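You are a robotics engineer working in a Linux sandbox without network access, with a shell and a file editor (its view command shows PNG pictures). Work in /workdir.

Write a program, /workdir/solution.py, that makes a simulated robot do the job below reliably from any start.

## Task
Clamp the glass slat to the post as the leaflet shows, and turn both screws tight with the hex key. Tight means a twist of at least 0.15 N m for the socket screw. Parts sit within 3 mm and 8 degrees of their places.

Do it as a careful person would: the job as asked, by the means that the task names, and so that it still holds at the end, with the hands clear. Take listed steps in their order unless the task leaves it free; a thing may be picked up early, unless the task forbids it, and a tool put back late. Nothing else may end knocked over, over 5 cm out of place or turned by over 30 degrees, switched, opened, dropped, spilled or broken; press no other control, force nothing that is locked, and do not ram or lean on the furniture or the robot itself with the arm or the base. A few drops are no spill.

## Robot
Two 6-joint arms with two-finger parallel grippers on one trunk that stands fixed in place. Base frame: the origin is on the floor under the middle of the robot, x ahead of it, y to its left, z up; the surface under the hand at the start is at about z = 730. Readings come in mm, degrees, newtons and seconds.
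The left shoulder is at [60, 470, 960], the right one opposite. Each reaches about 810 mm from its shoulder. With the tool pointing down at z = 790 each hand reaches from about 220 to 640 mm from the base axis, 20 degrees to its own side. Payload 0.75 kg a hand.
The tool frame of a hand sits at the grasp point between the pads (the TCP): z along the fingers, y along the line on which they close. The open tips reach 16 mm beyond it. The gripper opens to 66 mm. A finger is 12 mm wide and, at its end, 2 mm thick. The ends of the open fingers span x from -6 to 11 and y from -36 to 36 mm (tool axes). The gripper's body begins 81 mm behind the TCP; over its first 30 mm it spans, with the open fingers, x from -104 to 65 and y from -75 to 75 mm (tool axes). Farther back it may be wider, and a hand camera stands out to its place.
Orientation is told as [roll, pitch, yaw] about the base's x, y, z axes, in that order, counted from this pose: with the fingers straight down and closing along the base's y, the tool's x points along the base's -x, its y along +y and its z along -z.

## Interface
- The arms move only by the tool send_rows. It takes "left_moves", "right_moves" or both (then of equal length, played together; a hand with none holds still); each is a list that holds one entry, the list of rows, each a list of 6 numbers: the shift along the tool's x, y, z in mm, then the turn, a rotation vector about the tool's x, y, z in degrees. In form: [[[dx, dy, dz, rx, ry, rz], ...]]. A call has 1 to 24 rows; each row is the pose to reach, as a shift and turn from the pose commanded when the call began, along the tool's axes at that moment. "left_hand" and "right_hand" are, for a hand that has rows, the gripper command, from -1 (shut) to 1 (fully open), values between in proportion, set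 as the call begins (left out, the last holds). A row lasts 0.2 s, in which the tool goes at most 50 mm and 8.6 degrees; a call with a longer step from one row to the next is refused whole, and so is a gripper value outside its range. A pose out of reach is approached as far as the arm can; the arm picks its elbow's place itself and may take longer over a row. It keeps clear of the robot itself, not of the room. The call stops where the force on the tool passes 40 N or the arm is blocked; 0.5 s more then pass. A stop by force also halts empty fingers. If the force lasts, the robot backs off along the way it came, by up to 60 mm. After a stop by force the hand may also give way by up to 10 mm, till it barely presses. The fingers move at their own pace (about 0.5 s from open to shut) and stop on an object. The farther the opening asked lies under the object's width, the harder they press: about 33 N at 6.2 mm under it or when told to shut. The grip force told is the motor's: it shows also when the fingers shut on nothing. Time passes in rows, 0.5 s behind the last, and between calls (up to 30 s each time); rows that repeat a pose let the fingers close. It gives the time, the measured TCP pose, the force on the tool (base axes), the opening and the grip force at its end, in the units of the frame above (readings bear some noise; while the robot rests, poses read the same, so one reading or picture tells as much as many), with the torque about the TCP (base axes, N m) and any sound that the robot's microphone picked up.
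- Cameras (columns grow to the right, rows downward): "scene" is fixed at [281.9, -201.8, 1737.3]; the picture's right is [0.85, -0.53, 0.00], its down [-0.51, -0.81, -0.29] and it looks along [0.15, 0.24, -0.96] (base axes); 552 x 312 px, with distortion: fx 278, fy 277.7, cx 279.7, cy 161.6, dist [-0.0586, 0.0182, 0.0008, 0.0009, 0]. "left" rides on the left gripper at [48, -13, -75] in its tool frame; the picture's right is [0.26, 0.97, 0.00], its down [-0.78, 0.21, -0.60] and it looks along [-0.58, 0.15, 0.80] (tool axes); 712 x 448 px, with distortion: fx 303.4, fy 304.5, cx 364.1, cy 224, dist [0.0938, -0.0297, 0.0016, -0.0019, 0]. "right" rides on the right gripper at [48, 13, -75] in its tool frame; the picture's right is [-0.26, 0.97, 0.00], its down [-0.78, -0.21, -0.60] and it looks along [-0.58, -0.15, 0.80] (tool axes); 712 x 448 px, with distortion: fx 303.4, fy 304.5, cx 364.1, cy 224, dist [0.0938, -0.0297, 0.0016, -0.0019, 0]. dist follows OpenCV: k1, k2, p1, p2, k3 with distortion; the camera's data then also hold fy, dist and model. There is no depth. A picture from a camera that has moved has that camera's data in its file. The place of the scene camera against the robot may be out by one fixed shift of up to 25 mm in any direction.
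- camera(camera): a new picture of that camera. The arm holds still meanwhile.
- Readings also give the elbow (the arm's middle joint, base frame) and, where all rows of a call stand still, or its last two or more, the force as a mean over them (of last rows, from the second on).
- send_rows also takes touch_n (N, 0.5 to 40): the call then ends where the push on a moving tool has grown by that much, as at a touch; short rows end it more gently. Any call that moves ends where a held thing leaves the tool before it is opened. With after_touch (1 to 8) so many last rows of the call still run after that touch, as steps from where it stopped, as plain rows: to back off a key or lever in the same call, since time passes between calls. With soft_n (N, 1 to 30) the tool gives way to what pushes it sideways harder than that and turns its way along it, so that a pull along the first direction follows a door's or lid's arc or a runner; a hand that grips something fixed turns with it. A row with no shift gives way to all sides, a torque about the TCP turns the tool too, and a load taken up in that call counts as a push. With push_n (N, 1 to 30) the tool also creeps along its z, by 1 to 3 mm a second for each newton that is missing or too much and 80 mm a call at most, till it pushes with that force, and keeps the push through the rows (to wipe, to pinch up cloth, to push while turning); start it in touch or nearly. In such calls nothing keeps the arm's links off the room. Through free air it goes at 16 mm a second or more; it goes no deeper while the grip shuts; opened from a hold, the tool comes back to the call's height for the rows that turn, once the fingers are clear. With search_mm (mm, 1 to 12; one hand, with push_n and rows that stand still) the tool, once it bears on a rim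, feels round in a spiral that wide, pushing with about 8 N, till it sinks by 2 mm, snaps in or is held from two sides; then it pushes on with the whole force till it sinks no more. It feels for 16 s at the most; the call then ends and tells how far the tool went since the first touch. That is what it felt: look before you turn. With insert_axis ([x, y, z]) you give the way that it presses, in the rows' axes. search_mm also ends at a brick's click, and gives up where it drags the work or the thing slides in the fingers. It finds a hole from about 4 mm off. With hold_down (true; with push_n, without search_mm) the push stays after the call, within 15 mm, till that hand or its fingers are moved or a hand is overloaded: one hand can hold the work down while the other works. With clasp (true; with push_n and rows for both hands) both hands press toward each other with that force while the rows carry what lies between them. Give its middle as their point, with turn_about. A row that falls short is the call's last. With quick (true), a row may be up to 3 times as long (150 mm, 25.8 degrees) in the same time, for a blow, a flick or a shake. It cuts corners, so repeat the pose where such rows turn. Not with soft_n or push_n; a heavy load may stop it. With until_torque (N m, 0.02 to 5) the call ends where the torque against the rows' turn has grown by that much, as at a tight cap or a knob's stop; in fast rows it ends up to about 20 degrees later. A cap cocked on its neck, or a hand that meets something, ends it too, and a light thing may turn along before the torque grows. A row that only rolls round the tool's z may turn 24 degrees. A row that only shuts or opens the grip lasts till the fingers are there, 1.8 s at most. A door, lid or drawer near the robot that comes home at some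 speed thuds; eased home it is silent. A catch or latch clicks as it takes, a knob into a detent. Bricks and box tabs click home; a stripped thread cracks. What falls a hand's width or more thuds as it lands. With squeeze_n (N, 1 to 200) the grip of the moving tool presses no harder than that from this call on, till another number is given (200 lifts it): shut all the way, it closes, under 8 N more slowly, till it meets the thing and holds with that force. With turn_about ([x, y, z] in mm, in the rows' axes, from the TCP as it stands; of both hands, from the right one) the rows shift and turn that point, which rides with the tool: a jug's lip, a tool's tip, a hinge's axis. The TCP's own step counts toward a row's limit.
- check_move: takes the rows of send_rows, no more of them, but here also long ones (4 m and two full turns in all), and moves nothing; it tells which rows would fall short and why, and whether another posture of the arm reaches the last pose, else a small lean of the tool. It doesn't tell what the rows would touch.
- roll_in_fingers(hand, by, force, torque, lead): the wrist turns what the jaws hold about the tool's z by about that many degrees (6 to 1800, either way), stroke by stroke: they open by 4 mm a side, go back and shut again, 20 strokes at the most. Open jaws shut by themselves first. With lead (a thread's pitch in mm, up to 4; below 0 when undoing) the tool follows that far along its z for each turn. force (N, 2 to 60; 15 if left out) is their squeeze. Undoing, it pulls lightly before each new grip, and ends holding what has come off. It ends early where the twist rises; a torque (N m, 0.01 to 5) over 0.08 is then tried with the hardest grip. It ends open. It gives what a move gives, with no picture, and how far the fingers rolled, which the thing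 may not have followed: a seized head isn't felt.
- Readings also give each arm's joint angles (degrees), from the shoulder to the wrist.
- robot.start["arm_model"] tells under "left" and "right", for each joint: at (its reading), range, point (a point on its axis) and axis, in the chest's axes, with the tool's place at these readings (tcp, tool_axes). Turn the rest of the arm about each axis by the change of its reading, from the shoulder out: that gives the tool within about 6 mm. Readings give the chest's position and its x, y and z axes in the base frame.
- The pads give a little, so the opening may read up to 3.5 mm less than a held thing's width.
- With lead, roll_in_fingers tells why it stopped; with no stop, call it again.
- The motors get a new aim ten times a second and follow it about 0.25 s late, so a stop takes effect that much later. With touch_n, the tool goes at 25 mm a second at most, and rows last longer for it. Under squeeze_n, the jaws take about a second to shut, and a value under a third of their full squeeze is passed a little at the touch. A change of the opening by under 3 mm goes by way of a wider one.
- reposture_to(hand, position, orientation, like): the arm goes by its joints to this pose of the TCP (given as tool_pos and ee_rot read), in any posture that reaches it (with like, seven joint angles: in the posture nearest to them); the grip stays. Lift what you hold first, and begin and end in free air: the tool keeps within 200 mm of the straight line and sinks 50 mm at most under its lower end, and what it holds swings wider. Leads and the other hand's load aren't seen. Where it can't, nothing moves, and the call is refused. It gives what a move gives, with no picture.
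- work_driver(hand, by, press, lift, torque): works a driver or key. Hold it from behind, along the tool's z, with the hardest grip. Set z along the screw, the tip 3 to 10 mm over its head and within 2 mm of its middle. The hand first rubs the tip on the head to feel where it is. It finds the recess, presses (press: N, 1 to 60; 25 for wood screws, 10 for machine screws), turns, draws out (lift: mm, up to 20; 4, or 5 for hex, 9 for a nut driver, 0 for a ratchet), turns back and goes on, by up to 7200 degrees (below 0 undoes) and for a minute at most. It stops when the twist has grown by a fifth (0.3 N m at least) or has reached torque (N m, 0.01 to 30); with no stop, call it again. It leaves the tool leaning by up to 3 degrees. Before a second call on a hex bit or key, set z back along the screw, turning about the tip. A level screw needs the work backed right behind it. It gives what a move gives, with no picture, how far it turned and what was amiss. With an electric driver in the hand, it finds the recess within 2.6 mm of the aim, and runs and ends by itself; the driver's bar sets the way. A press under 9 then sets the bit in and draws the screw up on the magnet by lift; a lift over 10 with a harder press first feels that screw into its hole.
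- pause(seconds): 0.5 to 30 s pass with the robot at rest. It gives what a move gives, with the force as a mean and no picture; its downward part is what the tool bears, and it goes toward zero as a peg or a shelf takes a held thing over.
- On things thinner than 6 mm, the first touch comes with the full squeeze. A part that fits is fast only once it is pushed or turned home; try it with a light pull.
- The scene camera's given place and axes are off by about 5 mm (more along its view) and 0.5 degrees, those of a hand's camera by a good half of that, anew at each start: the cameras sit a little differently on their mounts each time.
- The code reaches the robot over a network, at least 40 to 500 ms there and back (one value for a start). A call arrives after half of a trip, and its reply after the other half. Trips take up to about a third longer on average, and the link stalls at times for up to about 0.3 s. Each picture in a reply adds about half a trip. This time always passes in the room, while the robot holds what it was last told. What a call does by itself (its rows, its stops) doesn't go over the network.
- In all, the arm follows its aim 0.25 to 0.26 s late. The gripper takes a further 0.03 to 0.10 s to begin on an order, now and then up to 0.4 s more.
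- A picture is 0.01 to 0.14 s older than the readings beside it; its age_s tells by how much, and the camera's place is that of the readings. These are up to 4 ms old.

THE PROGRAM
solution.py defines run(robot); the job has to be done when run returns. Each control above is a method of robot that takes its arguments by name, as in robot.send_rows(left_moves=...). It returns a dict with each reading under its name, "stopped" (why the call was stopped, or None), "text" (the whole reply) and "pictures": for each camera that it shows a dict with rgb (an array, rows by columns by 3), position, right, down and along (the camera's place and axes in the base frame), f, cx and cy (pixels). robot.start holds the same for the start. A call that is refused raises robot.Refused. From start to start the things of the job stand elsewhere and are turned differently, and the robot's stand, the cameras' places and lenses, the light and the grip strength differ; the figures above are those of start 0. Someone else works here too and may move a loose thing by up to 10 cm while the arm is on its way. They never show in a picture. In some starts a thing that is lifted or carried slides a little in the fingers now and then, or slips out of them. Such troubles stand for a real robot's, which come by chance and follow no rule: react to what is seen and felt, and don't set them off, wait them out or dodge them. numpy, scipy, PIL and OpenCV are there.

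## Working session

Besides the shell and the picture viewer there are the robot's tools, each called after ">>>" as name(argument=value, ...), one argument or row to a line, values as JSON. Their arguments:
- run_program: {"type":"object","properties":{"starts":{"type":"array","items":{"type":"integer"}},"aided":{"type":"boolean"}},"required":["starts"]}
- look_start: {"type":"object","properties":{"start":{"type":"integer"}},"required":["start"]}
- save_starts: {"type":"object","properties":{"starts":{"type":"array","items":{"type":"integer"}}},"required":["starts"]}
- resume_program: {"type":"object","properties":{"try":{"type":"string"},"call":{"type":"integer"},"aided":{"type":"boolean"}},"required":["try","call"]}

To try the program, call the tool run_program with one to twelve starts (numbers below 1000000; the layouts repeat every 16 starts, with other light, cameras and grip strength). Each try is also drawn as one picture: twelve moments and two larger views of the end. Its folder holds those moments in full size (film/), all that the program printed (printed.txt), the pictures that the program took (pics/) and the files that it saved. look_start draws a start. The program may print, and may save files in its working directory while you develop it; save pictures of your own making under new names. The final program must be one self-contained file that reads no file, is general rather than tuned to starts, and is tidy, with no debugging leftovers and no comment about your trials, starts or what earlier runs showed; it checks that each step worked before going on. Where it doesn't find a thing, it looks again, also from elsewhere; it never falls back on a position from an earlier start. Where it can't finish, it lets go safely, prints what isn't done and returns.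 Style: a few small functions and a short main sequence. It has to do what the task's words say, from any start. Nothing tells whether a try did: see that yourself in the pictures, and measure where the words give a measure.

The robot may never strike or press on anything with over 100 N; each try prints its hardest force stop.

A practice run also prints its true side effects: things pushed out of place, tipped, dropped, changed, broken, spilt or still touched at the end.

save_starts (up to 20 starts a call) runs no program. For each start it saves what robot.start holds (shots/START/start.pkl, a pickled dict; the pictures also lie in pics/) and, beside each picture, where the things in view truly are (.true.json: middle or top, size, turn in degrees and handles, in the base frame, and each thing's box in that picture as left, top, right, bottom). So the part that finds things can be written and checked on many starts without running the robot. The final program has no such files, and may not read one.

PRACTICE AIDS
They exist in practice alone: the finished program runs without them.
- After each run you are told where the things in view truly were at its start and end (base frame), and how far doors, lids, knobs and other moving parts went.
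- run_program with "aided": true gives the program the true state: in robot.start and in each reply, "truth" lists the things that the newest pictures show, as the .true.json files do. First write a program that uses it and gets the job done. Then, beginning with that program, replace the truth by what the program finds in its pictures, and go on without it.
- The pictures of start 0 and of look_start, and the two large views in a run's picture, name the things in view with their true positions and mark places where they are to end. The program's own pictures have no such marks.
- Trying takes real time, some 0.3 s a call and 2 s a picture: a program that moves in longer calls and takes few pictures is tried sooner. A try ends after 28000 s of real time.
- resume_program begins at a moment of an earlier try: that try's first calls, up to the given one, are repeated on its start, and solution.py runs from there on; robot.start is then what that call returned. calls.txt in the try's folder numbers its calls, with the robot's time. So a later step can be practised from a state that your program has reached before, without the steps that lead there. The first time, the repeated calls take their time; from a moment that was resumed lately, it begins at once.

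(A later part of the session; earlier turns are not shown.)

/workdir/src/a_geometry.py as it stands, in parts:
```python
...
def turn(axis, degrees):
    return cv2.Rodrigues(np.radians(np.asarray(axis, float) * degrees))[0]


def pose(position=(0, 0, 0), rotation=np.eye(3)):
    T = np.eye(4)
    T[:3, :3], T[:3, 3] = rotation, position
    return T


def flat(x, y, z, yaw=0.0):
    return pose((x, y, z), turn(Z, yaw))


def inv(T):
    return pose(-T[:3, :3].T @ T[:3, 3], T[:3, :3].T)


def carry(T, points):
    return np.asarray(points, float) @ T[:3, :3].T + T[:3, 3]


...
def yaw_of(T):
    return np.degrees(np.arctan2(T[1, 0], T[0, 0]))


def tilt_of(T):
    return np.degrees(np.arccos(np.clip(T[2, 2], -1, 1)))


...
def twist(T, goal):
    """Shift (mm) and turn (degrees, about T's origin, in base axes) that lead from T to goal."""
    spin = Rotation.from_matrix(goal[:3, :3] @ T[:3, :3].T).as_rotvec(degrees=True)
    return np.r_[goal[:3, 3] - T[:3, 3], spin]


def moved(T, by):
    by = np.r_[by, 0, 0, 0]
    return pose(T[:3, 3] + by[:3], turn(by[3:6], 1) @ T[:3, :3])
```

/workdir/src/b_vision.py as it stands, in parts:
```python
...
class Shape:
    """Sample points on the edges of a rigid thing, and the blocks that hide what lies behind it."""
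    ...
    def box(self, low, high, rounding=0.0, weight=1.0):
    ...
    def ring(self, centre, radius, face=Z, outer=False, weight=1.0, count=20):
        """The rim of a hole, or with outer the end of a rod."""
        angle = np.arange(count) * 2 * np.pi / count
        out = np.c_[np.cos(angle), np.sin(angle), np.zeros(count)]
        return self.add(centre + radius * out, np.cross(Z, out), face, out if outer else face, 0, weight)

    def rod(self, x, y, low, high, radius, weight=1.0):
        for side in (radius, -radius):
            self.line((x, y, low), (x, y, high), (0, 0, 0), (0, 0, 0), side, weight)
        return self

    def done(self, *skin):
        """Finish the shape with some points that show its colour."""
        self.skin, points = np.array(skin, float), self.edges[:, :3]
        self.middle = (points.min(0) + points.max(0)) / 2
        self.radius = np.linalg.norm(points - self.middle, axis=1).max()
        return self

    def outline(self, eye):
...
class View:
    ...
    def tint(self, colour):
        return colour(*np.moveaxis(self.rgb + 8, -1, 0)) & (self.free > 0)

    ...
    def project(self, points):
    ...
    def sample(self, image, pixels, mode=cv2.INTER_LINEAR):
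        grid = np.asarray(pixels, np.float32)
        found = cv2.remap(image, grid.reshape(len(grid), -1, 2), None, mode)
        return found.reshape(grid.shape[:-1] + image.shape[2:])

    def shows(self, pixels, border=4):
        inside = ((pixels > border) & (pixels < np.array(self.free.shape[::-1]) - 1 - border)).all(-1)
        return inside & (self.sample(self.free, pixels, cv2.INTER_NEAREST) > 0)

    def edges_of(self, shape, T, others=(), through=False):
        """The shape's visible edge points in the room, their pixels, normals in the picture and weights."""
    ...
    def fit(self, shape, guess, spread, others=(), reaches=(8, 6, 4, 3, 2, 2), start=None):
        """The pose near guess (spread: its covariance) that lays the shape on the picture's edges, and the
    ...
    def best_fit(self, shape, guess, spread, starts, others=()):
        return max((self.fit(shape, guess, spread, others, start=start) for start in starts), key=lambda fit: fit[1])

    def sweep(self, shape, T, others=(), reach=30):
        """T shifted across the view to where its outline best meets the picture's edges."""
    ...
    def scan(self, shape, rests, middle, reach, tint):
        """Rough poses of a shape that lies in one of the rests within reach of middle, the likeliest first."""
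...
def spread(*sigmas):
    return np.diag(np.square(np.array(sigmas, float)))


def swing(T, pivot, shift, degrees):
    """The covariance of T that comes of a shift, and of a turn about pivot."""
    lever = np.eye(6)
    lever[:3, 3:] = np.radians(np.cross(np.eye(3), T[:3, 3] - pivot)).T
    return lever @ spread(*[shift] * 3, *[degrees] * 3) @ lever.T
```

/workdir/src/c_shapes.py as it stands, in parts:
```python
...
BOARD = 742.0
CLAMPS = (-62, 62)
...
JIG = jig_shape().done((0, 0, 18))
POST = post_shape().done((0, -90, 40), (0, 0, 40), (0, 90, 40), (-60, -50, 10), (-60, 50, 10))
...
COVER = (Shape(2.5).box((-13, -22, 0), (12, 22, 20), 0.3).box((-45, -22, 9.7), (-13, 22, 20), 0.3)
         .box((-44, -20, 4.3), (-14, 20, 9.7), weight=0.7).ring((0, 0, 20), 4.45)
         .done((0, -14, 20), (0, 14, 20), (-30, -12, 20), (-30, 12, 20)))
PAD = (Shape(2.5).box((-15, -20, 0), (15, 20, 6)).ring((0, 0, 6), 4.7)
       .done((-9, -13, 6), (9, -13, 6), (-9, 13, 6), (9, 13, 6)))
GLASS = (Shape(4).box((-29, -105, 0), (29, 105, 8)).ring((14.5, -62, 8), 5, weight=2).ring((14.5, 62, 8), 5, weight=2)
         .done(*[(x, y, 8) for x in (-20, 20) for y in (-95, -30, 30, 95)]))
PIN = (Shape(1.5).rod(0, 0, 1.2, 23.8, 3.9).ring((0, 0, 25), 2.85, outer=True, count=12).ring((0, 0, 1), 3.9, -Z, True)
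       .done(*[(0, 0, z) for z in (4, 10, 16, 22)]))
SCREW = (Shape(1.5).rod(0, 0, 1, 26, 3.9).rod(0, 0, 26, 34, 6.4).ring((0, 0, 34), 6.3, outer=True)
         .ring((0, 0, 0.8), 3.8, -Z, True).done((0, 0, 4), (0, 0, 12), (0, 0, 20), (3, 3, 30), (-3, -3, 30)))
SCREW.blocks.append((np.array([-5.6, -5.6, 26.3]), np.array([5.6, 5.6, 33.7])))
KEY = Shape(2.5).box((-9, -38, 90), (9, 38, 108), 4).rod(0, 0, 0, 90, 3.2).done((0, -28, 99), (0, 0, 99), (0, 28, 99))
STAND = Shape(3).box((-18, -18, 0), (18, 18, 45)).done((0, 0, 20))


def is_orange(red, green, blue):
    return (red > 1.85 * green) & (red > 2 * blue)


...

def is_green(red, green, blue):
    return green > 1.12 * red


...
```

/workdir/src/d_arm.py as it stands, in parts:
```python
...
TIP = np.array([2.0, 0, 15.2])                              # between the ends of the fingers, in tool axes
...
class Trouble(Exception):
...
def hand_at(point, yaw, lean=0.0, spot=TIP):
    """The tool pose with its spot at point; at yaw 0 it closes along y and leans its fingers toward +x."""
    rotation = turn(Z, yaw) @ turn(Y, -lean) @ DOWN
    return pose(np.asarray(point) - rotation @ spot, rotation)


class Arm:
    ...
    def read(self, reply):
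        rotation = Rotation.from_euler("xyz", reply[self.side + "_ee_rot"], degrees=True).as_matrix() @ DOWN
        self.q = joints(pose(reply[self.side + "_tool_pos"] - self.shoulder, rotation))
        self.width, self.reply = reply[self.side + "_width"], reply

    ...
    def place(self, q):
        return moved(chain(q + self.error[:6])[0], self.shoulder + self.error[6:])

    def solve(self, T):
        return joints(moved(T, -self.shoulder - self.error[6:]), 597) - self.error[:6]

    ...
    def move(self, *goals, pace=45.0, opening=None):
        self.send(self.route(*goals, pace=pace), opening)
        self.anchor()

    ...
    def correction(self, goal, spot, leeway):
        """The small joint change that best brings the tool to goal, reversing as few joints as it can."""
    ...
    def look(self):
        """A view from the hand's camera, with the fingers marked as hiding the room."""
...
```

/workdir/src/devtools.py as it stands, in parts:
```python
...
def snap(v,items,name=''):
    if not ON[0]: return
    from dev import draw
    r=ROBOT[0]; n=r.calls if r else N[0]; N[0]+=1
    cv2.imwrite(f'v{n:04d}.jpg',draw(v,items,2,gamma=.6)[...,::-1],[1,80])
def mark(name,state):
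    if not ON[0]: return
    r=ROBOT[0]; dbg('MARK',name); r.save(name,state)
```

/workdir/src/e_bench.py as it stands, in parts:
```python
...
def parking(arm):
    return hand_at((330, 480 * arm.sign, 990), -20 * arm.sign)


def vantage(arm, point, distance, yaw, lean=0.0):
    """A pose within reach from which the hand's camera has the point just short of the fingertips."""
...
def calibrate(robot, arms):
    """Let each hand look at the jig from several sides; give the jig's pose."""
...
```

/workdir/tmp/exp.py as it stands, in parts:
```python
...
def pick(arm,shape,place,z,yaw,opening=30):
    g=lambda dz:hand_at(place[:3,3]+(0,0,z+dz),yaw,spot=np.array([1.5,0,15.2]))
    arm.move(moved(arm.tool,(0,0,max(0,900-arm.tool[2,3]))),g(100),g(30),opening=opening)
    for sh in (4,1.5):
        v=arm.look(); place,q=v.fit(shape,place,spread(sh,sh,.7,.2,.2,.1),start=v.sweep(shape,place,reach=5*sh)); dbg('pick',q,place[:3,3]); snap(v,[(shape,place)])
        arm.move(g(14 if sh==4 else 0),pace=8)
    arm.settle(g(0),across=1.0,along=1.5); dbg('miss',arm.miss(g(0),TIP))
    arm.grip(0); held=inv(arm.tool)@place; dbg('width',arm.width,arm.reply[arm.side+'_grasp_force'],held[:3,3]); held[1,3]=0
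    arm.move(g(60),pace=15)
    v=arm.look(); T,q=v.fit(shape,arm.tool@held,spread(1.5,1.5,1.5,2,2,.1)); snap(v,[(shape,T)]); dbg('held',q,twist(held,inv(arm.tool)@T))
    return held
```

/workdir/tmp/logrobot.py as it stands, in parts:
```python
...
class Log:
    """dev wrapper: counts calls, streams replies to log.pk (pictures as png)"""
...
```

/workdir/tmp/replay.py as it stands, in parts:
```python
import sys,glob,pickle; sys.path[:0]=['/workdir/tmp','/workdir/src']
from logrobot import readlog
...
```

View /workdir/tmp/a.png

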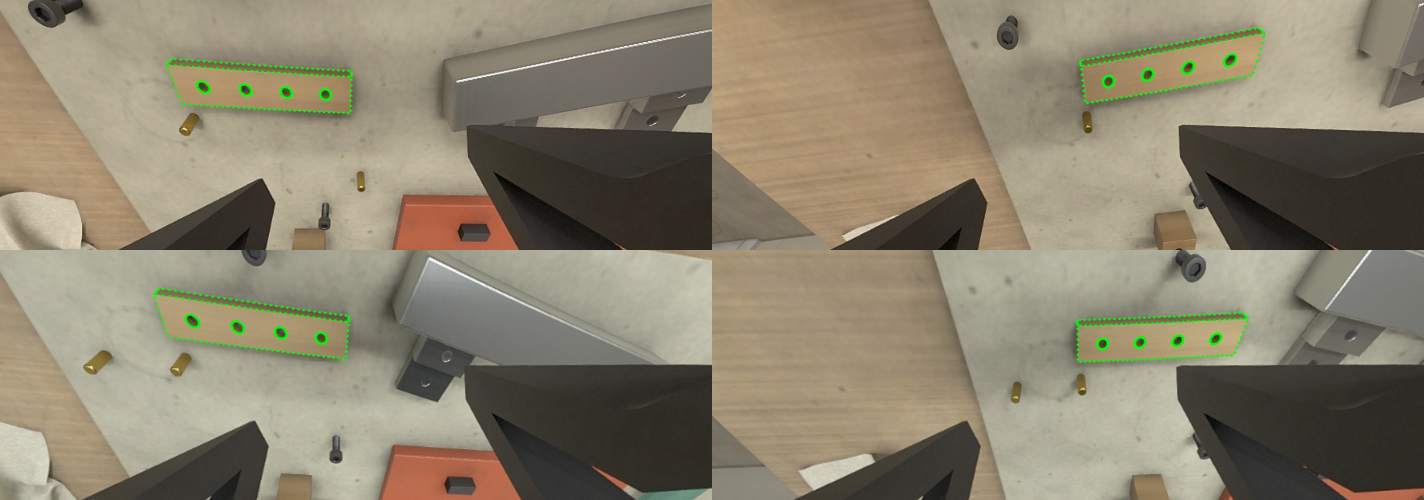

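```bash
cd /workdir; cat > tmp/t_spot.py <<'E'
import numpy as np
def R(a): a=np.radians(a); return np.array([[np.cos(a),-np.sin(a)],[np.sin(a),np.cos(a)]])
def rect(cx,cy,a,b): 
    t=np.linspace(-1,1,25); o=np.ones(25); return np.r_[np.c_[t*a,o*b],np.c_[t*a,-o*b],np.c_[o*a,t*b],np.c_[-o*a,t*b]]+(cx,cy)
obs=np.r_[rect(-196,-266,14,65),rect(-10,-250,18,18),rect(-125,215,105,29)]
def gap(x,y,a):
    p=abs((obs-(x,y))@R(a))-(85,145); return p.max(1).min()
def path(x,y,a): return min(gap(x*s,y*s,a*s) for s in np.linspace(0.2,1,9))
for j in ((533,10),(583,10),(583,60),(583,-40),(533,-40),(583,-90),(533,-140)):
    print(j,end=' ')
    for a in (0,15,30,45,60,75,90):
        best=None
        for x in range(-60,-260,-5):
            for y in range(30,-160,-5):
                c=np.array(j)+(x,y)-(60,-470)
                if max(np.linalg.norm(c+R(a)@(12,62))-572,np.linalg.norm(c+R(a)@(12,-62))-572,np.linalg.norm(c+R(a)@(45,0))-587)<0 and gap(x,y,a)>8: best=(x,y,round(path(x,y,a))); break
            if best: break
        print(a,best,end=' | ')
    print()
E
python3 tmp/t_spot.py
```

```text
(533, 10) 0 (-205, -45, 11) | 15 (-205, -40, 9) | 30 (-100, -90, 14) | 45 (-105, -85, 13) | 60 (-115, -75, 9) | 75 (-105, -100, 4) | 90 (-115, -105, 11) | 
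(583, 10) 0 (-255, -45, 11) | 15 (-240, -45, 12) | 30 (-235, -35, 5) | 45 (-130, -110, 13) | 60 (-135, -105, 11) | 75 (-155, -100, 12) | 90 (-165, -105, 11) | 
(583, 60) 0 None | 15 None | 30 None | 45 None | 60 None | 75 (-210, -95, 10) | 90 (-220, -105, 11) | 
(583, -40) 0 (-180, -45, 11) | 15 (-110, -95, 9) | 30 (-100, -95, 10) | 45 (-105, -85, 13) | 60 (-120, -75, 13) | 75 (-120, -95, 7) | 90 (-125, -105, 11) | 
(533, -40) 0 (-130, -45, 11) | 15 (-75, -80, 14) | 30 (-65, -75, 9) | 45 (-80, -60, 13) | 60 (-70, -75, 8) | 75 (-60, -110, 2) | 90 (-75, -105, 11) | 
(583, -90) 0 (-125, -45, 11) | 15 (-75, -85, 9) | 30 (-75, -75, 14) | 45 (-85, -60, 17) | 60 (-90, -70, 11) | 75 (-80, -110, 0) | 90 (-95, -100, 14) | 
(533, -140) 0 (-60, -10, 43) | 15 (-60, 5, 19) | 30 (-60, 5, 10) | 45 (-60, 15, 5) | 60 (-60, 10, 11) | 75 (-60, -10, 18) | 90 (-60, -25, 22) | 
```

```bash
cd /workdir; python3 - <<'E'
s=open('/workdir/src/b_vision.py').read()
s=s.replace('''        self.skin, points = np.array(skin, float), self.edges[:, :3]
        self.middle = (points.min(0) + points.max(0)) / 2
        self.radius = np.linalg.norm(points - self.middle, axis=1).max()
        return self
''','''        self.skin, self.points = np.array(skin, float), self.edges[:, :3]
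        self.low, self.high = self.points.min(0), self.points.max(0)
        self.middle, self.radius = (self.low + self.high) / 2, np.linalg.norm(self.high - self.low) / 2
        return self

    def faint(self, where):
        """Count little on the edges whose points (x, y, z) pass the test."""
        self.edges[where(*self.edges[:, :3].T), 13] *= 0.15
        return self

    def gap(self, T, points):
        """How near the points come to the shape's footprint at T."""
        return (abs(carry(inv(T), points) - self.middle) - (self.high - self.low) / 2)[:, :2].max(1).min()
''')
open('/workdir/src/b_vision.py','w').write(s)
s=open('/workdir/src/c_shapes.py').read()
s=s.replace('''.ring((0, 0, 20), 4.45)
         .done(''','''.ring((0, 0, 20), 4.45, weight=2)
         .faint(lambda x, y, z: (abs(x + 13) < 0.5) & (z > 9.5)).done(''')
s=s.replace('''KEY = Shape(2.5).box((-9, -38, 90), (9, 38, 108), 4).rod(0, 0, 0, 90, 3.2).done((0, -28, 99), (0, 0, 99), (0, 28, 99))
STAND = Shape(3).box((-18, -18, 0), (18, 18, 45)).done((0, 0, 20))
''','''KEY = Shape(2.5).box((-9, -38, 90), (9, 38, 108), 4).rod(0, 0, 0, 90, 3.2).done((0, -28, 99), (0, 0, 99), (0, 28, 99))
STAND = Shape(3).box((-18, -18, 0), (18, 18, 45)).done((-10, -10, 45), (10, 10, 45), (0, 0, 20))
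RACK = Shape(4).box((-14, -65, 0), (14, 65, 11))
for hole in (-45.3, -15.1, 15.1, 45.3):
    RACK.ring((0, hole, 11), 4.2, count=12)
RACK.done((0, -58, 11), (0, -30, 11), (0, 0, 11), (0, 30, 11), (0, 58, 11))
''')
s=s.replace('''def is_green''','''def is_wood(red, green, blue):
    return (red > 1.4 * blue) & (red < 1.7 * green)


def is_green''')
open('/workdir/src/c_shapes.py','w').write(s)
E
cat > src/f_things.py <<'E'
from e_bench import *

# ---------------------------------------------------------------- the things on the bench, and finding them


class Thing:
    """grips: (point for the fingertips, hand's yaw, width), in the thing's frame. period: the turn after which it
    looks the same (0: round). haunts: where to look first, from the jig. sure: the share of edges that proves it."""

    def __init__(self, name, shape, colour, haunts=(), grips=(), period=360, level=0.0, sure=0.55, rest=pose()):
        self.name, self.shape, self.colour, self.haunts, self.grips = name, shape, colour, haunts, grips
        self.period, self.level, self.sure, self.rest = period, level, sure, rest
        self.place, self.fitted = None, False

    def turned(self, T):
        """The poses in which the thing is just as it is at T."""
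        return [T @ flat(0, 0, 0, yaw) for yaw in range(0, 360, self.period or 15)]

    def rests(self, level):
        step = int(np.clip(500 / self.shape.radius, 4, 12))
        return [flat(0, 0, level, yaw) @ self.rest for yaw in range(0, self.period or 1, step)]

    def doubt(self, shift):
        """The spread of its pose, where it lies and is known to within shift."""
        tilt = 1.5 * shift if self.shape is COVER else 0.4
        return spread(shift, shift, min(shift, 1 + tilt), tilt, tilt, min(6, 100 * shift / self.shape.radius))


def around(point, width, yaws=(0, 180)):
    return [(np.array(point, float), yaw, width) for yaw in yaws]


class Bench:
    def __init__(self, robot):
        self.robot, self.arms = robot, [Arm(robot, "left"), Arm(robot, "right")]
        self.left, self.right = self.arms
        self.home = calibrate(robot, self.arms)
        right = [(-170, -190), (-170, -330), (-170, -40), (-110, -260), (-230, -260), (-190, -110), (-60, -350)]
        left = [(70, 270), (50, 380), (-110, 380), (110, 330), (-40, 300), (120, 220), (-190, 390)]
        self.jig = Thing("jig", JIG, is_orange)
        self.jig.place = self.home
        self.rack = Thing("rack", RACK, is_wood, [(-196, -266)], period=180)
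        self.stand = Thing("key's stand", STAND, is_wood, [(-10, -250)], period=90, sure=0.45)
        self.key = Thing("key", KEY, is_yellow, [(-10, -250)], around((0, 0, 89), 18), 180, sure=0.45)
        self.post = Thing("post", POST, is_grey, [(-165, -10), (-165, -70), (-165, 50)], around((0, 0, 14), 40, (90, 270)))
        self.glass = Thing("glass", GLASS, is_green, [(-125, 215)], around((0, 0, 0), 58, (90, 270)), level=12, sure=0.5)
        self.pins = [Thing("pin", PIN, is_yellow, right, around((0, 0, 15), 8, [0]), 0, sure=0.68) for _ in CLAMPS]
        self.screws = [Thing("screw", SCREW, is_dark, right, around((0, 0, 27.5), 13, [0]), 0, sure=0.65) for _ in CLAMPS]
        self.pads = [Thing("pad", PAD, is_dark, [(-160, 315)], around((0, 0, 1), 40, [0]) + around((0, 0, 1), 30, [90]),
                           180, 8, 0.7) for _ in CLAMPS]
        self.covers = [Thing("cover", COVER, is_grey, left, around((-8, 0, 7), 44) + around((-16.5, 0, 9), 57, (90, 270)),
                             sure=0.5, rest=pose((0, 0, 1.7), turn(Y, -7.4))) for _ in CLAMPS]
        self.things = [self.jig, self.rack, self.stand, self.key, self.post, self.glass,
                       *self.pins, *self.screws, *self.pads, *self.covers]

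    def besides(self, *things):
        return [other for other in self.things if other.place is not None and other not in things]

    def screens(self, thing):
        """What may hide the thing."""
        return [(other.shape, other.place) for other in self.besides(thing, self.glass)]

    def crowd(self, *things):
        """Points on all known things but these."""
        return np.vstack([carry(other.place, other.shape.points) for other in self.besides(*things)])

    # ------------------------------------------------------------ moving clear of things

    def clearance(self, tool, opening, points, load=None):
        """How far the hand, and a load (shape, pose in the hand), stay from the points and from the board."""
        x, y, z = carry(inv(tool), points).T
        back, y = TIP[2] - z, abs(y)
        parts = [(-back, back - 100, -1.2 - 0.36 * back - x, x - 8.5 - 0.2 * back, y - opening / 2 - 2.3 - 0.42 * back),
                 (96 - back, back - 200, -104 - x, x - 65, y - 75), (68 - back, back - 130, 20 - x, x - 76, y - 38)]
        corners = [(-104, 75, -81), (-104, -75, -81), (65, 75, -81), (65, -75, -81), (76, 38, -53), (76, -38, -53)]
        least = min(min(np.max(part, 0).min() for part in parts), carry(tool, corners)[:, 2].min() - BOARD)
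        if load:
            shape, held = load
            inside = abs(carry(inv(tool @ held), points) - shape.middle) - (shape.high - shape.low) / 2
            least = min(least, inside.max(1).min())
        return least

    def travel(self, arm, goal, thing=None, opening=None):
        """Go to goal: up, across at a height that clears everything, and down."""
        other = self.left if arm is self.right else self.right
        if np.linalg.norm(twist(other.tool, parking(other))[:3]) > 60:
            self.travel(other, parking(other))
        start, points = arm.tool, self.crowd(thing)
        load = thing and (thing.shape, inv(start) @ thing.place)
        first, last = arm.q, arm.solve(goal)
        hang = carry(start, TIP)[2] - carry(thing.place, thing.shape.points)[:, 2].min() if thing else 0
        for level in np.arange(BOARD + 50 + hang, 1000, 15):
            a, b = (moved(T, (0, 0, max(0, level - carry(T, TIP)[2]))) for T in (start, goal))
            way = [pose(a[:3, 3] + share * (b - a)[:3, 3], arm.place(first + share * (last - first))[:3, :3])
                   for share in np.linspace(0, 1, 20)]
            if min(self.clearance(T, 66, points, load) for T in way) > 18:
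                break
        arm.move(*[T for T in (a, b) if T[2, 3] > 1 + (start if T is a else goal)[2, 3]], goal,
                 pace=30 if thing else 45, opening=opening)
        if thing:
            thing.place = arm.tool @ load[1]

    # ------------------------------------------------------------ looking

    def behold(self, point, distance, number=0, arms=None):
        """A view of the point from the arm that is nearer; each number gives another side."""
        points = self.crowd()
        for arm in sorted(arms or self.arms, key=lambda arm: np.linalg.norm(point - arm.shoulder)):
            bearing = np.degrees(np.arctan2(*(point - arm.shoulder)[1::-1]))
            for back in range(0, 200, 25):
                stand = vantage(arm, point, distance + back, bearing * 0.6 + (0, 40, -40, 80, -80)[number % 5], 8)
                if stand is not None and self.clearance(stand, 66, points) > 20:
                    self.travel(arm, stand, opening=66)
                    return arm.look()
        return None

    def judge(self, view, thing, guess, doubt, start=None, reaches=(8, 6, 4, 3, 2, 2)):
        """The thing's pose near guess, and how well the view bears it out."""
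        T, share = view.fit(thing.shape, guess, doubt, self.screens(thing), reaches, start)
        skin = view.project(carry(T, thing.shape.skin))
        skin = skin[view.shows(skin)]
        coloured = len(skin) == 0 or view.sample(np.float32(view.tint(thing.colour)), skin).mean() > 0.3
        return T, share * coloured

    def recognise(self, view, thing, middle, reach, level):
        """The best pose for the thing that the view offers near middle, and its merit."""
        tried, best = [], (None, 0.0)
        twins = [other for other in self.besides(thing, self.jig, self.post) if {other, thing} != {self.key, self.stand}]
        for guess in view.scan(thing.shape, thing.rests(level), middle, reach, view.tint(thing.colour)):
            centre = carry(guess, thing.shape.middle[None])
            if any(other.shape.gap(other.place, centre) < 0 for other in twins) or any(
                    np.linalg.norm(carry(guess, thing.shape.skin) - carry(T, thing.shape.skin), axis=1).max() < 9 for T in tried):
                continue
            tried.append(guess)
            T, merit = self.judge(view, thing, guess, thing.doubt(6), reaches=(9, 7, 5, 4, 3, 2, 2)[2 * (thing.shape.radius < 60):])
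            shown = len(view.edges_of(thing.shape, T)[0]) / max(1, len(view.edges_of(thing.shape, T, through=True)[0]))
            best = max(best, (T, merit * min(1, shown / 0.65)), key=lambda one: one[1])
            if len(tried) == 12:
                break
        return best

    def find(self, thing):
        """Look for the thing: where it was last, where it belongs, and then all over the board."""
        last, thing.place = thing.place, None
        spots = [] if last is None else [carry(last, thing.shape.middle)] * 2
        spots += [carry(self.home, (x, y, 15)) for x, y in list(thing.haunts) * 2]
        spots += [carry(self.home, (x, y, 15)) for x in (-190, 0) for y in (0, -170, 170, -340, 340)]
        for number, spot in enumerate(spots):
            view, level = self.behold(spot, 240 + thing.shape.radius * 0.6, number // max(1, len(thing.haunts))), BOARD + thing.level
            T, merit = self.recognise(view, thing, spot, 150, level) if view else (None, 0)
            dbg("find", thing.name, number, merit, None if T is None else T[:3, 3]); view and snap(view, [] if T is None else [(thing.shape, T)])  #DBG
            if merit > thing.sure - 0.12:
                thing.place, spot = T, carry(T, thing.shape.middle)
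                view = self.behold(spot, 150 + thing.shape.radius, number + 1)
                T, merit = self.recognise(view, thing, T[:3, 3], 0 if thing.period == 0 else 60, T[2, 3] - thing.rest[2, 3]) if view else (None, 0)
                dbg("  close", merit, None if T is None else (T[:3, 3], round(yaw_of(T)), round(tilt_of(T)))); view and snap(view, [] if T is None else [(thing.shape, T)])  #DBG
                thing.place = T if merit > thing.sure else None
                if thing.place is not None:
                    return
        raise Trouble(f"the {thing.name} is not to be found")

    def refit(self, view, thing, shift):
        """Update the pose of a thing that should be within about shift of its place; tell whether it is."""
        doubt = thing.doubt(shift)
        starts = (thing.place, view.sweep(thing.shape, thing.place, self.screens(thing), 6 * shift))
        T, merit = max((self.judge(view, thing, thing.place, doubt, start) for start in starts), key=lambda one: one[1])
        dbg("refit", thing.name, merit, twist(thing.place, T)); snap(view, [(thing.shape, T, self.screens(thing))])  #DBG
        if merit > thing.sure - 0.08:
            thing.place = T
        return merit > thing.sure - 0.08
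E
cat > src/g_handle.py <<'E'
from f_things import *

# ---------------------------------------------------------------- picking up and putting down

LEANS = (0, 10, -10, 20, -20, 30, -30, 40, 50)


class Mishap(Trouble):
    """A step went wrong in a way that a fresh try may mend."""


def raised(T, height):
    return moved(T, (0, 0, height))


def ease(bench, arm, tool, opening, points):
    """A cost for this pose of the hand: infinite where it is out of reach or runs into something."""
    strain = arm.strain(tool)
    room = bench.clearance(tool, opening, points) if strain < 0 else 0
    return np.inf if room < 1.5 else 0.5 * max(0, strain + 25) + 3 * max(0, 10 - room) + 0.03 * abs(arm.solve(tool)[5])


def plan(bench, thing, goals, arms, grips=None, leans=LEANS):
    """The best (arm, tool pose that takes the thing, tool pose that sets it at one of the goals, width), or None."""
    points, options = bench.crowd(thing), []
    for arm in arms:
        for point, yaw, width in grips or thing.grips:
            for lean in leans:
                grip = hand_at(point + (0, 0, 4 * abs(np.sin(np.radians(lean)))), yaw, lean)
                ends = [min(((ease(bench, arm, T @ grip, opening, points), T @ grip) for T in places), key=lambda one: one[0])
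                        for places, opening in ((thing.turned(thing.place), width + 18), (goals, width + 8))]
                options.append((ends[0][0] + ends[1][0] + abs(lean), arm, ends[0][1], ends[1][1], width))
    best = min(options, key=lambda one: one[0])
    return best[1:] if best[0] < np.inf else None


def home_in(arm, goal, across=1.2, along=1.5, spot=TIP, tries=5):
    """Correct until the tool's spot is that near its goal."""
    for _ in range(tries):
        miss = arm.miss(goal, spot)
        if np.hypot(*miss[:2]) < across and abs(miss[2]) < along and np.linalg.norm(miss[3:]) < 1.5:
            return True
        arm.shift(0.85 * arm.correction(goal, spot, np.array([across, across, along, 1.5, 1.5, 1.5]) / 3), 3)
    return False


def take(bench, arm, thing, tool, width):
    """Close the hand on the thing, following it by sight on the way down; give its pose in the hand."""
    grip, opening = inv(thing.place) @ tool, min(66, width + 18)
    tall = carry(thing.place, thing.shape.points)[:, 2].max() - carry(tool, TIP)[2]
    bench.travel(arm, raised(tool, tall + 40), opening=opening)
    for shift, height in ((3, tall + 8), (1.2, 1)):
        if not bench.refit(arm.look(), thing, shift):
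            raise Mishap(f"the {thing.name} is not where it was")
        if height == 1:
            home_in(arm, raised(thing.place @ grip, tall + 8), min(2.5, (opening - width) / 4), 5)
        arm.move(raised(thing.place @ grip, height), pace=8)
    home_in(arm, thing.place @ grip, 1.5, 1.3)
    dbg("take", thing.name, arm.miss(thing.place @ grip))  #DBG
    arm.grip(0, squeeze_n=200)
    held = inv(arm.tool) @ thing.place
    held[1, 3] = (inv(grip))[1, 3]
    dbg("  width", arm.width, width)  #DBG
    if not width - 4.5 < arm.width < width + 2.5:
        raise Mishap(f"the {thing.name} is not in the hand")
    return held


def check_hold(bench, arm, thing, held, width, view=None):
    """See how the thing sits in the hand now."""
    thing.place, view = arm.tool @ held, view or arm.look()
    doubt = swing(thing.place, carry(arm.tool, TIP), 1.5, 2.5)
    starts = (thing.place, view.sweep(thing.shape, thing.place, reach=20))
    T, merit = view.best_fit(thing.shape, thing.place, doubt, starts)
    dbg("hold", thing.name, merit, arm.width, twist(held, inv(arm.tool) @ T)); snap(view, [(thing.shape, T)])  #DBG
    if arm.width < width - 4.5:
        raise Mishap(f"the {thing.name} has left the hand")
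    if merit > 0.4:
        thing.place = T
    return inv(arm.tool) @ thing.place


def let_go(arm, width, rise=30):
    arm.grip(min(66, width + 12))
    arm.move(raised(arm.tool, rise), pace=10)


def lift(bench, arm, thing, held, height=25):
    arm.move(raised(arm.tool, height), pace=8)
    thing.place = arm.tool @ held


def set_down(bench, arm, thing, held, width, goal):
    """Stand the held thing at goal, on something flat."""
    bench.travel(arm, raised(goal @ inv(held), 20), thing)
    held = check_hold(bench, arm, thing, held, width)
    tool = goal @ inv(held)
    arm.move(raised(tool, 6), pace=6)
    home_in(arm, raised(tool, 6), 2.5, 2.5, tries=3)
    for _ in range(3):
        height = -arm.miss(tool)[2]
        arm.shift(arm.correction(raised(tool, -1.5), TIP, np.array([1, 1, 0.3, 0.4, 0.4, 0.4])), 5)
        dbg("down", arm.miss(tool), arm.reply[arm.side + "_force"])  #DBG
        if height + arm.miss(tool)[2] < 0.6 or arm.miss(tool)[2] > -0.6:
            break
    thing.place = arm.tool @ held
    let_go(arm, width)
    if not bench.refit(arm.look(), thing, 2):
        raise Mishap(f"the {thing.name} did not stay where it was put")


def shift_thing(bench, thing, goals, arms, **choice):
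    """Carry the thing to the handiest of the goals."""
    way = plan(bench, thing, goals, arms, **choice)
    if way is None:
        raise Trouble(f"no grip serves to move the {thing.name}")
    arm, first, last, width = way
    goal = last @ inv(first) @ thing.place
    held = take(bench, arm, thing, first, width)
    lift(bench, arm, thing, held)
    set_down(bench, arm, thing, held, width, goal)


def persist(bench, thing, step, *args, tries=4):
    """Do a step with a thing; after a mishap, let go, find the thing again and start over."""
    for attempt in range(tries):
        try:
            if thing.place is None or attempt:
                bench.find(thing)
            return step(bench, thing, *args)
        except Mishap as mishap:
            dbg("MISHAP", mishap)  #DBG
            reason = mishap
            for arm in bench.arms:
                if arm.reply[arm.side + "_grasp_force"] > 3:
                    let_go(arm, arm.width)
    raise Trouble(str(reason))
E
cat > src/h_job.py <<'E'
from g_handle import *

# ---------------------------------------------------------------- making room, and moving the jig

RESTS = [(np.array([-51.0, y, 22]), yaw, width) for y in CLAMPS for yaw, width in ((0, 29), (180, 29), (90, 13), (270, 13))]


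def between(a, b, share):
    return moved(a, twist(a, b) * share)


def swept(bench, spot):
    return [between(bench.home, spot, share) for share in np.linspace(0, 1, 9)]


def work_spot(bench):
    """The nearest pose of the jig at which the right hand reaches both screws from straight above."""
    fixed = np.vstack([carry(t.place, t.shape.points) for t in (bench.rack, bench.stand, bench.glass, *bench.pads)])
    options = [(np.hypot(x, y) + 1.5 * yaw + 2 * max(0, -200 - x), bench.home @ flat(x, y, 0, yaw))
               for x in range(-60, -225, -5) for y in range(30, -120, -5) for yaw in range(0, 91, 15)]
    for _, spot in sorted(options, key=lambda one: one[0]):
        tools = [hand_at(carry(spot, point), yaw_of(spot)) for point in ((12, 62, 155), (12, -62, 155), (45, 0, 60))]
        if all(bench.right.strain(T) < -4 for T in tools) and min(JIG.gap(T, fixed) for T in swept(bench, spot)) > 8:
            return spot
    raise Trouble("there is no room for the jig within reach")


def put_aside(bench, thing, spot):
    """Move the thing to a free part of the board, unless it is out of the jig's way."""
    def in_the_way(T):
        return min(JIG.gap(jig, carry(T, thing.shape.points)) for jig in swept(bench, spot)) < 28

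    if not in_the_way(thing.place):
        return
    crowd, options = bench.crowd(thing), []
    yaws = (90, 270) if thing is bench.post else (0,)
    for T in (bench.home @ flat(x, y, 0, yaw) for x in range(-250, 70, 10) for y in range(-405, -190, 10) for yaw in yaws):
        corners = carry(inv(bench.home) @ T, [thing.shape.low, thing.shape.high])
        if corners[:, 1].min() > -425 and corners[:, 0].min() > -250:
            room = min(thing.shape.gap(T, crowd), 45) - (thing is not bench.post) * 0.3 * max(0, corners[0, 0] + 130)
            options.append((0.03 * np.linalg.norm(twist(thing.place, T)[:3]) - room, T))
    goals = [T for _, T in sorted(options, key=lambda one: one[0]) if not in_the_way(T)][:8]
    shift_thing(bench, thing, [U for T in goals[:1 if thing.period == 0 else 8] for U in thing.turned(T)], [bench.right])
E
cat > solution.py <<'E'
import sys,time; sys.path[:0]=['/workdir/tmp','/workdir/src']
from h_job import *
from logrobot import Log
def run(robot):
    robot=Log(robot); b=Bench(robot); mark('cal',b)
    for t in (b.stand,b.key,b.rack,b.post,*b.pins,*b.screws,b.glass,*b.pads,*b.covers): b.find(t)
    mark('found',b)
    spot=work_spot(b); dbg('spot',twist(b.home,spot))
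    for t in (*b.pins,*b.screws,b.post): persist(b,t,put_aside,spot)
    mark('aside',b); dbg('cpu',time.process_time())
E
```

```text
(no output)
```

>>> run_program(
  starts=[3,6,12],
  aided=true,
)

```text
start 3: the program crashed; ended at 638 s after 295 calls; force stops 1, the hardest at 40 N; side effects: glass key was pushed out of place; picture: runs/015_start3/film.png
truly, at the start (base frame, mm): clamp post middle [402.0, 10.0, 762.0], turned -90.0 degrees; glass slat middle [458.0, 225.0, 758.0], turned 0.0 degrees; safety pin middle [393.0, -163.0, 754.0], turned 66.0 degrees; rubber pad middle [388.0, 325.0, 753.0], turned -90.0 degrees; clamp cover middle [724.0, 283.0, 746.0], turned -84.0 degrees; safety pin middle [322.0, -215.0, 754.0], turned 119.0 degrees; rubber pad middle [458.0, 325.0, 753.0], turned -90.0 degrees; clamp cover middle [566.0, 403.0, 751.0], turned 119.0 degrees; socket screw middle [455.0, -189.0, 759.0], turned -16.0 degrees; socket screw middle [328.0, -373.0, 759.0], turned -121.0 degrees; hex key middle [573.0, -240.0, 796.0], turned -90.0 degrees; cream job board middle [513.0, 10.0, 758.0], turned -90.0 degrees; clamping jig middle [583.0, 10.0, 759.0], turned -90.0 degrees
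truly, at the end (base frame, mm): clamp post middle [508.0, -195.0, 771.0], turned -152.0 degrees; glass slat middle [459.0, 223.0, 758.0], turned 0.0 degrees; rubber pad middle [389.0, 322.0, 753.0], turned -90.0 degrees; clamp cover middle [725.0, 282.0, 746.0], turned -83.0 degrees; safety pin middle [325.0, -218.0, 754.0], turned 119.0 degrees; rubber pad middle [459.0, 323.0, 753.0], turned -90.0 degrees; clamp cover middle [567.0, 401.0, 751.0], turned 119.0 degrees; socket screw middle [459.0, -347.0, 759.0], turned -30.0 degrees; socket screw middle [331.0, -376.0, 759.0], turned -120.0 degrees; cloth middle [602.0, -561.0, 741.0]; hex key middle [577.0, -241.0, 796.0], turned 153.0 degrees; cream job board middle [515.0, 8.0, 758.0], turned -90.0 degrees; clamping jig middle [655.0, -5.0, 759.0], turned -75.0 degrees
Traceback (most recent call last):
  File "solution.py", line 9, in run
    for t in (*b.pins,*b.screws,b.post): persist(b,t,put_aside,spot)
                                         ~~~~~~~^^^^^^^^^^^^^^^^^^^^
  File "/workdir/src/g_handle.py", line 129, in persist
    bench.find(thing)
    ~~~~~~~~~~^^^^^^^
  File "/workdir/src/f_things.py", line 160, in find
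    raise Trouble(f"the {thing.name} is not to be found")
d_arm.Trouble: the post is not to be found

start 6: the program ran to its end; ended at 302 s after 148 calls; force stops 0; side effects: crown rag was pushed out of place; picture: runs/015_start6/film.png
truly, at the start (base frame, mm): clamp post middle [398.0, -5.0, 762.0], turned 76.0 degrees; glass slat middle [458.0, 275.0, 758.0], turned 0.0 degrees; safety pin middle [422.0, -272.0, 754.0], turned 90.0 degrees; rubber pad middle [388.0, 375.0, 753.0], turned -90.0 degrees; clamp cover middle [392.0, 458.0, 751.0], turned 131.0 degrees; safety pin middle [428.0, -330.0, 754.0], turned 158.0 degrees; rubber pad middle [458.0, 375.0, 753.0], turned -90.0 degrees; clamp cover middle [678.0, 451.0, 751.0], turned -3.0 degrees; socket screw middle [494.0, -147.0, 759.0], turned -88.0 degrees; socket screw middle [336.0, -203.0, 759.0], turned -131.0 degrees; hex key middle [573.0, -190.0, 796.0], turned -90.0 degrees; cream job board middle [513.0, 60.0, 758.0], turned -90.0 degrees; clamping jig middle [583.0, 60.0, 759.0], turned -90.0 degrees
truly, at the end (base frame, mm): clamp post middle [574.0, -292.0, 770.0], turned 165.0 degrees; glass slat middle [489.0, 113.0, 758.0], turned 12.0 degrees; rubber pad middle [400.0, 196.0, 753.0], turned -78.0 degrees; clamp cover middle [388.0, 278.0, 751.0], turned 143.0 degrees; rubber pad middle [469.0, 210.0, 753.0], turned -78.0 degrees; clamp cover middle [668.0, 330.0, 751.0], turned 9.0 degrees; socket screw middle [462.0, -362.0, 747.0], turned -155.0 degrees; hex key middle [699.0, -318.0, 796.0], turned -75.0 degrees; cream job board middle [588.0, -87.0, 758.0], turned -78.0 degrees; clamping jig middle [656.0, -72.0, 759.0], turned -78.0 degrees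; cloth middle [620.0, -562.0, 740.0]

start 12: the program crashed; ended at 538 s after 246 calls; force stops 0; side effects: none; picture: runs/015_start12/film.png
truly, at the start (base frame, mm): clamp post middle [413.0, -38.0, 762.0], turned 86.0 degrees; glass slat middle [458.0, 125.0, 758.0], turned 0.0 degrees; safety pin middle [333.0, -111.0, 754.0], turned -5.0 degrees; rubber pad middle [388.0, 225.0, 753.0], turned -90.0 degrees; clamp cover middle [716.0, 206.0, 749.0], turned 80.0 degrees; safety pin middle [397.0, -442.0, 754.0], turned 96.0 degrees; rubber pad middle [458.0, 225.0, 753.0], turned -90.0 degrees; clamp cover middle [685.0, 304.0, 751.0], turned 63.0 degrees; socket screw middle [467.0, -417.0, 759.0], turned 28.0 degrees; socket screw middle [364.0, -306.0, 759.0], turned -176.0 degrees; cream job board middle [513.0, -90.0, 758.0], turned -90.0 degrees; hex key middle [573.0, -340.0, 796.0], turned -90.0 degrees; clamping jig middle [583.0, -90.0, 759.0], turned -90.0 degrees
truly, at the end (base frame, mm): clamp post middle [619.0, -463.0, 768.0], turned 180.0 degrees; glass slat middle [494.0, 87.0, 758.0], turned 8.0 degrees; rubber pad middle [411.0, 175.0, 753.0], turned -82.0 degrees; clamp cover middle [738.0, 204.0, 749.0], turned 88.0 degrees; rubber pad middle [480.0, 186.0, 753.0], turned -82.0 degrees; clamp cover middle [693.0, 296.0, 751.0], turned 72.0 degrees; socket screw middle [594.0, -502.0, 747.0], turned 27.0 degrees; socket screw middle [552.0, -372.0, 747.0], turned -180.0 degrees; hex key middle [677.0, -358.0, 796.0], turned -84.0 degrees; cloth middle [602.0, -661.0, 741.0]
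Traceback (most recent call last):
  File "solution.py", line 9, in run
    for t in (*b.pins,*b.screws,b.post): persist(b,t,put_aside,spot)
                                         ~~~~~~~^^^^^^^^^^^^^^^^^^^^
  File "/workdir/src/g_handle.py", line 129, in persist
    bench.find(thing)
    ~~~~~~~~~~^^^^^^^
  File "/workdir/src/f_things.py", line 160, in find
    raise Trouble(f"the {thing.name} is not to be found")
d_arm.Trouble: the post is not to be found
```

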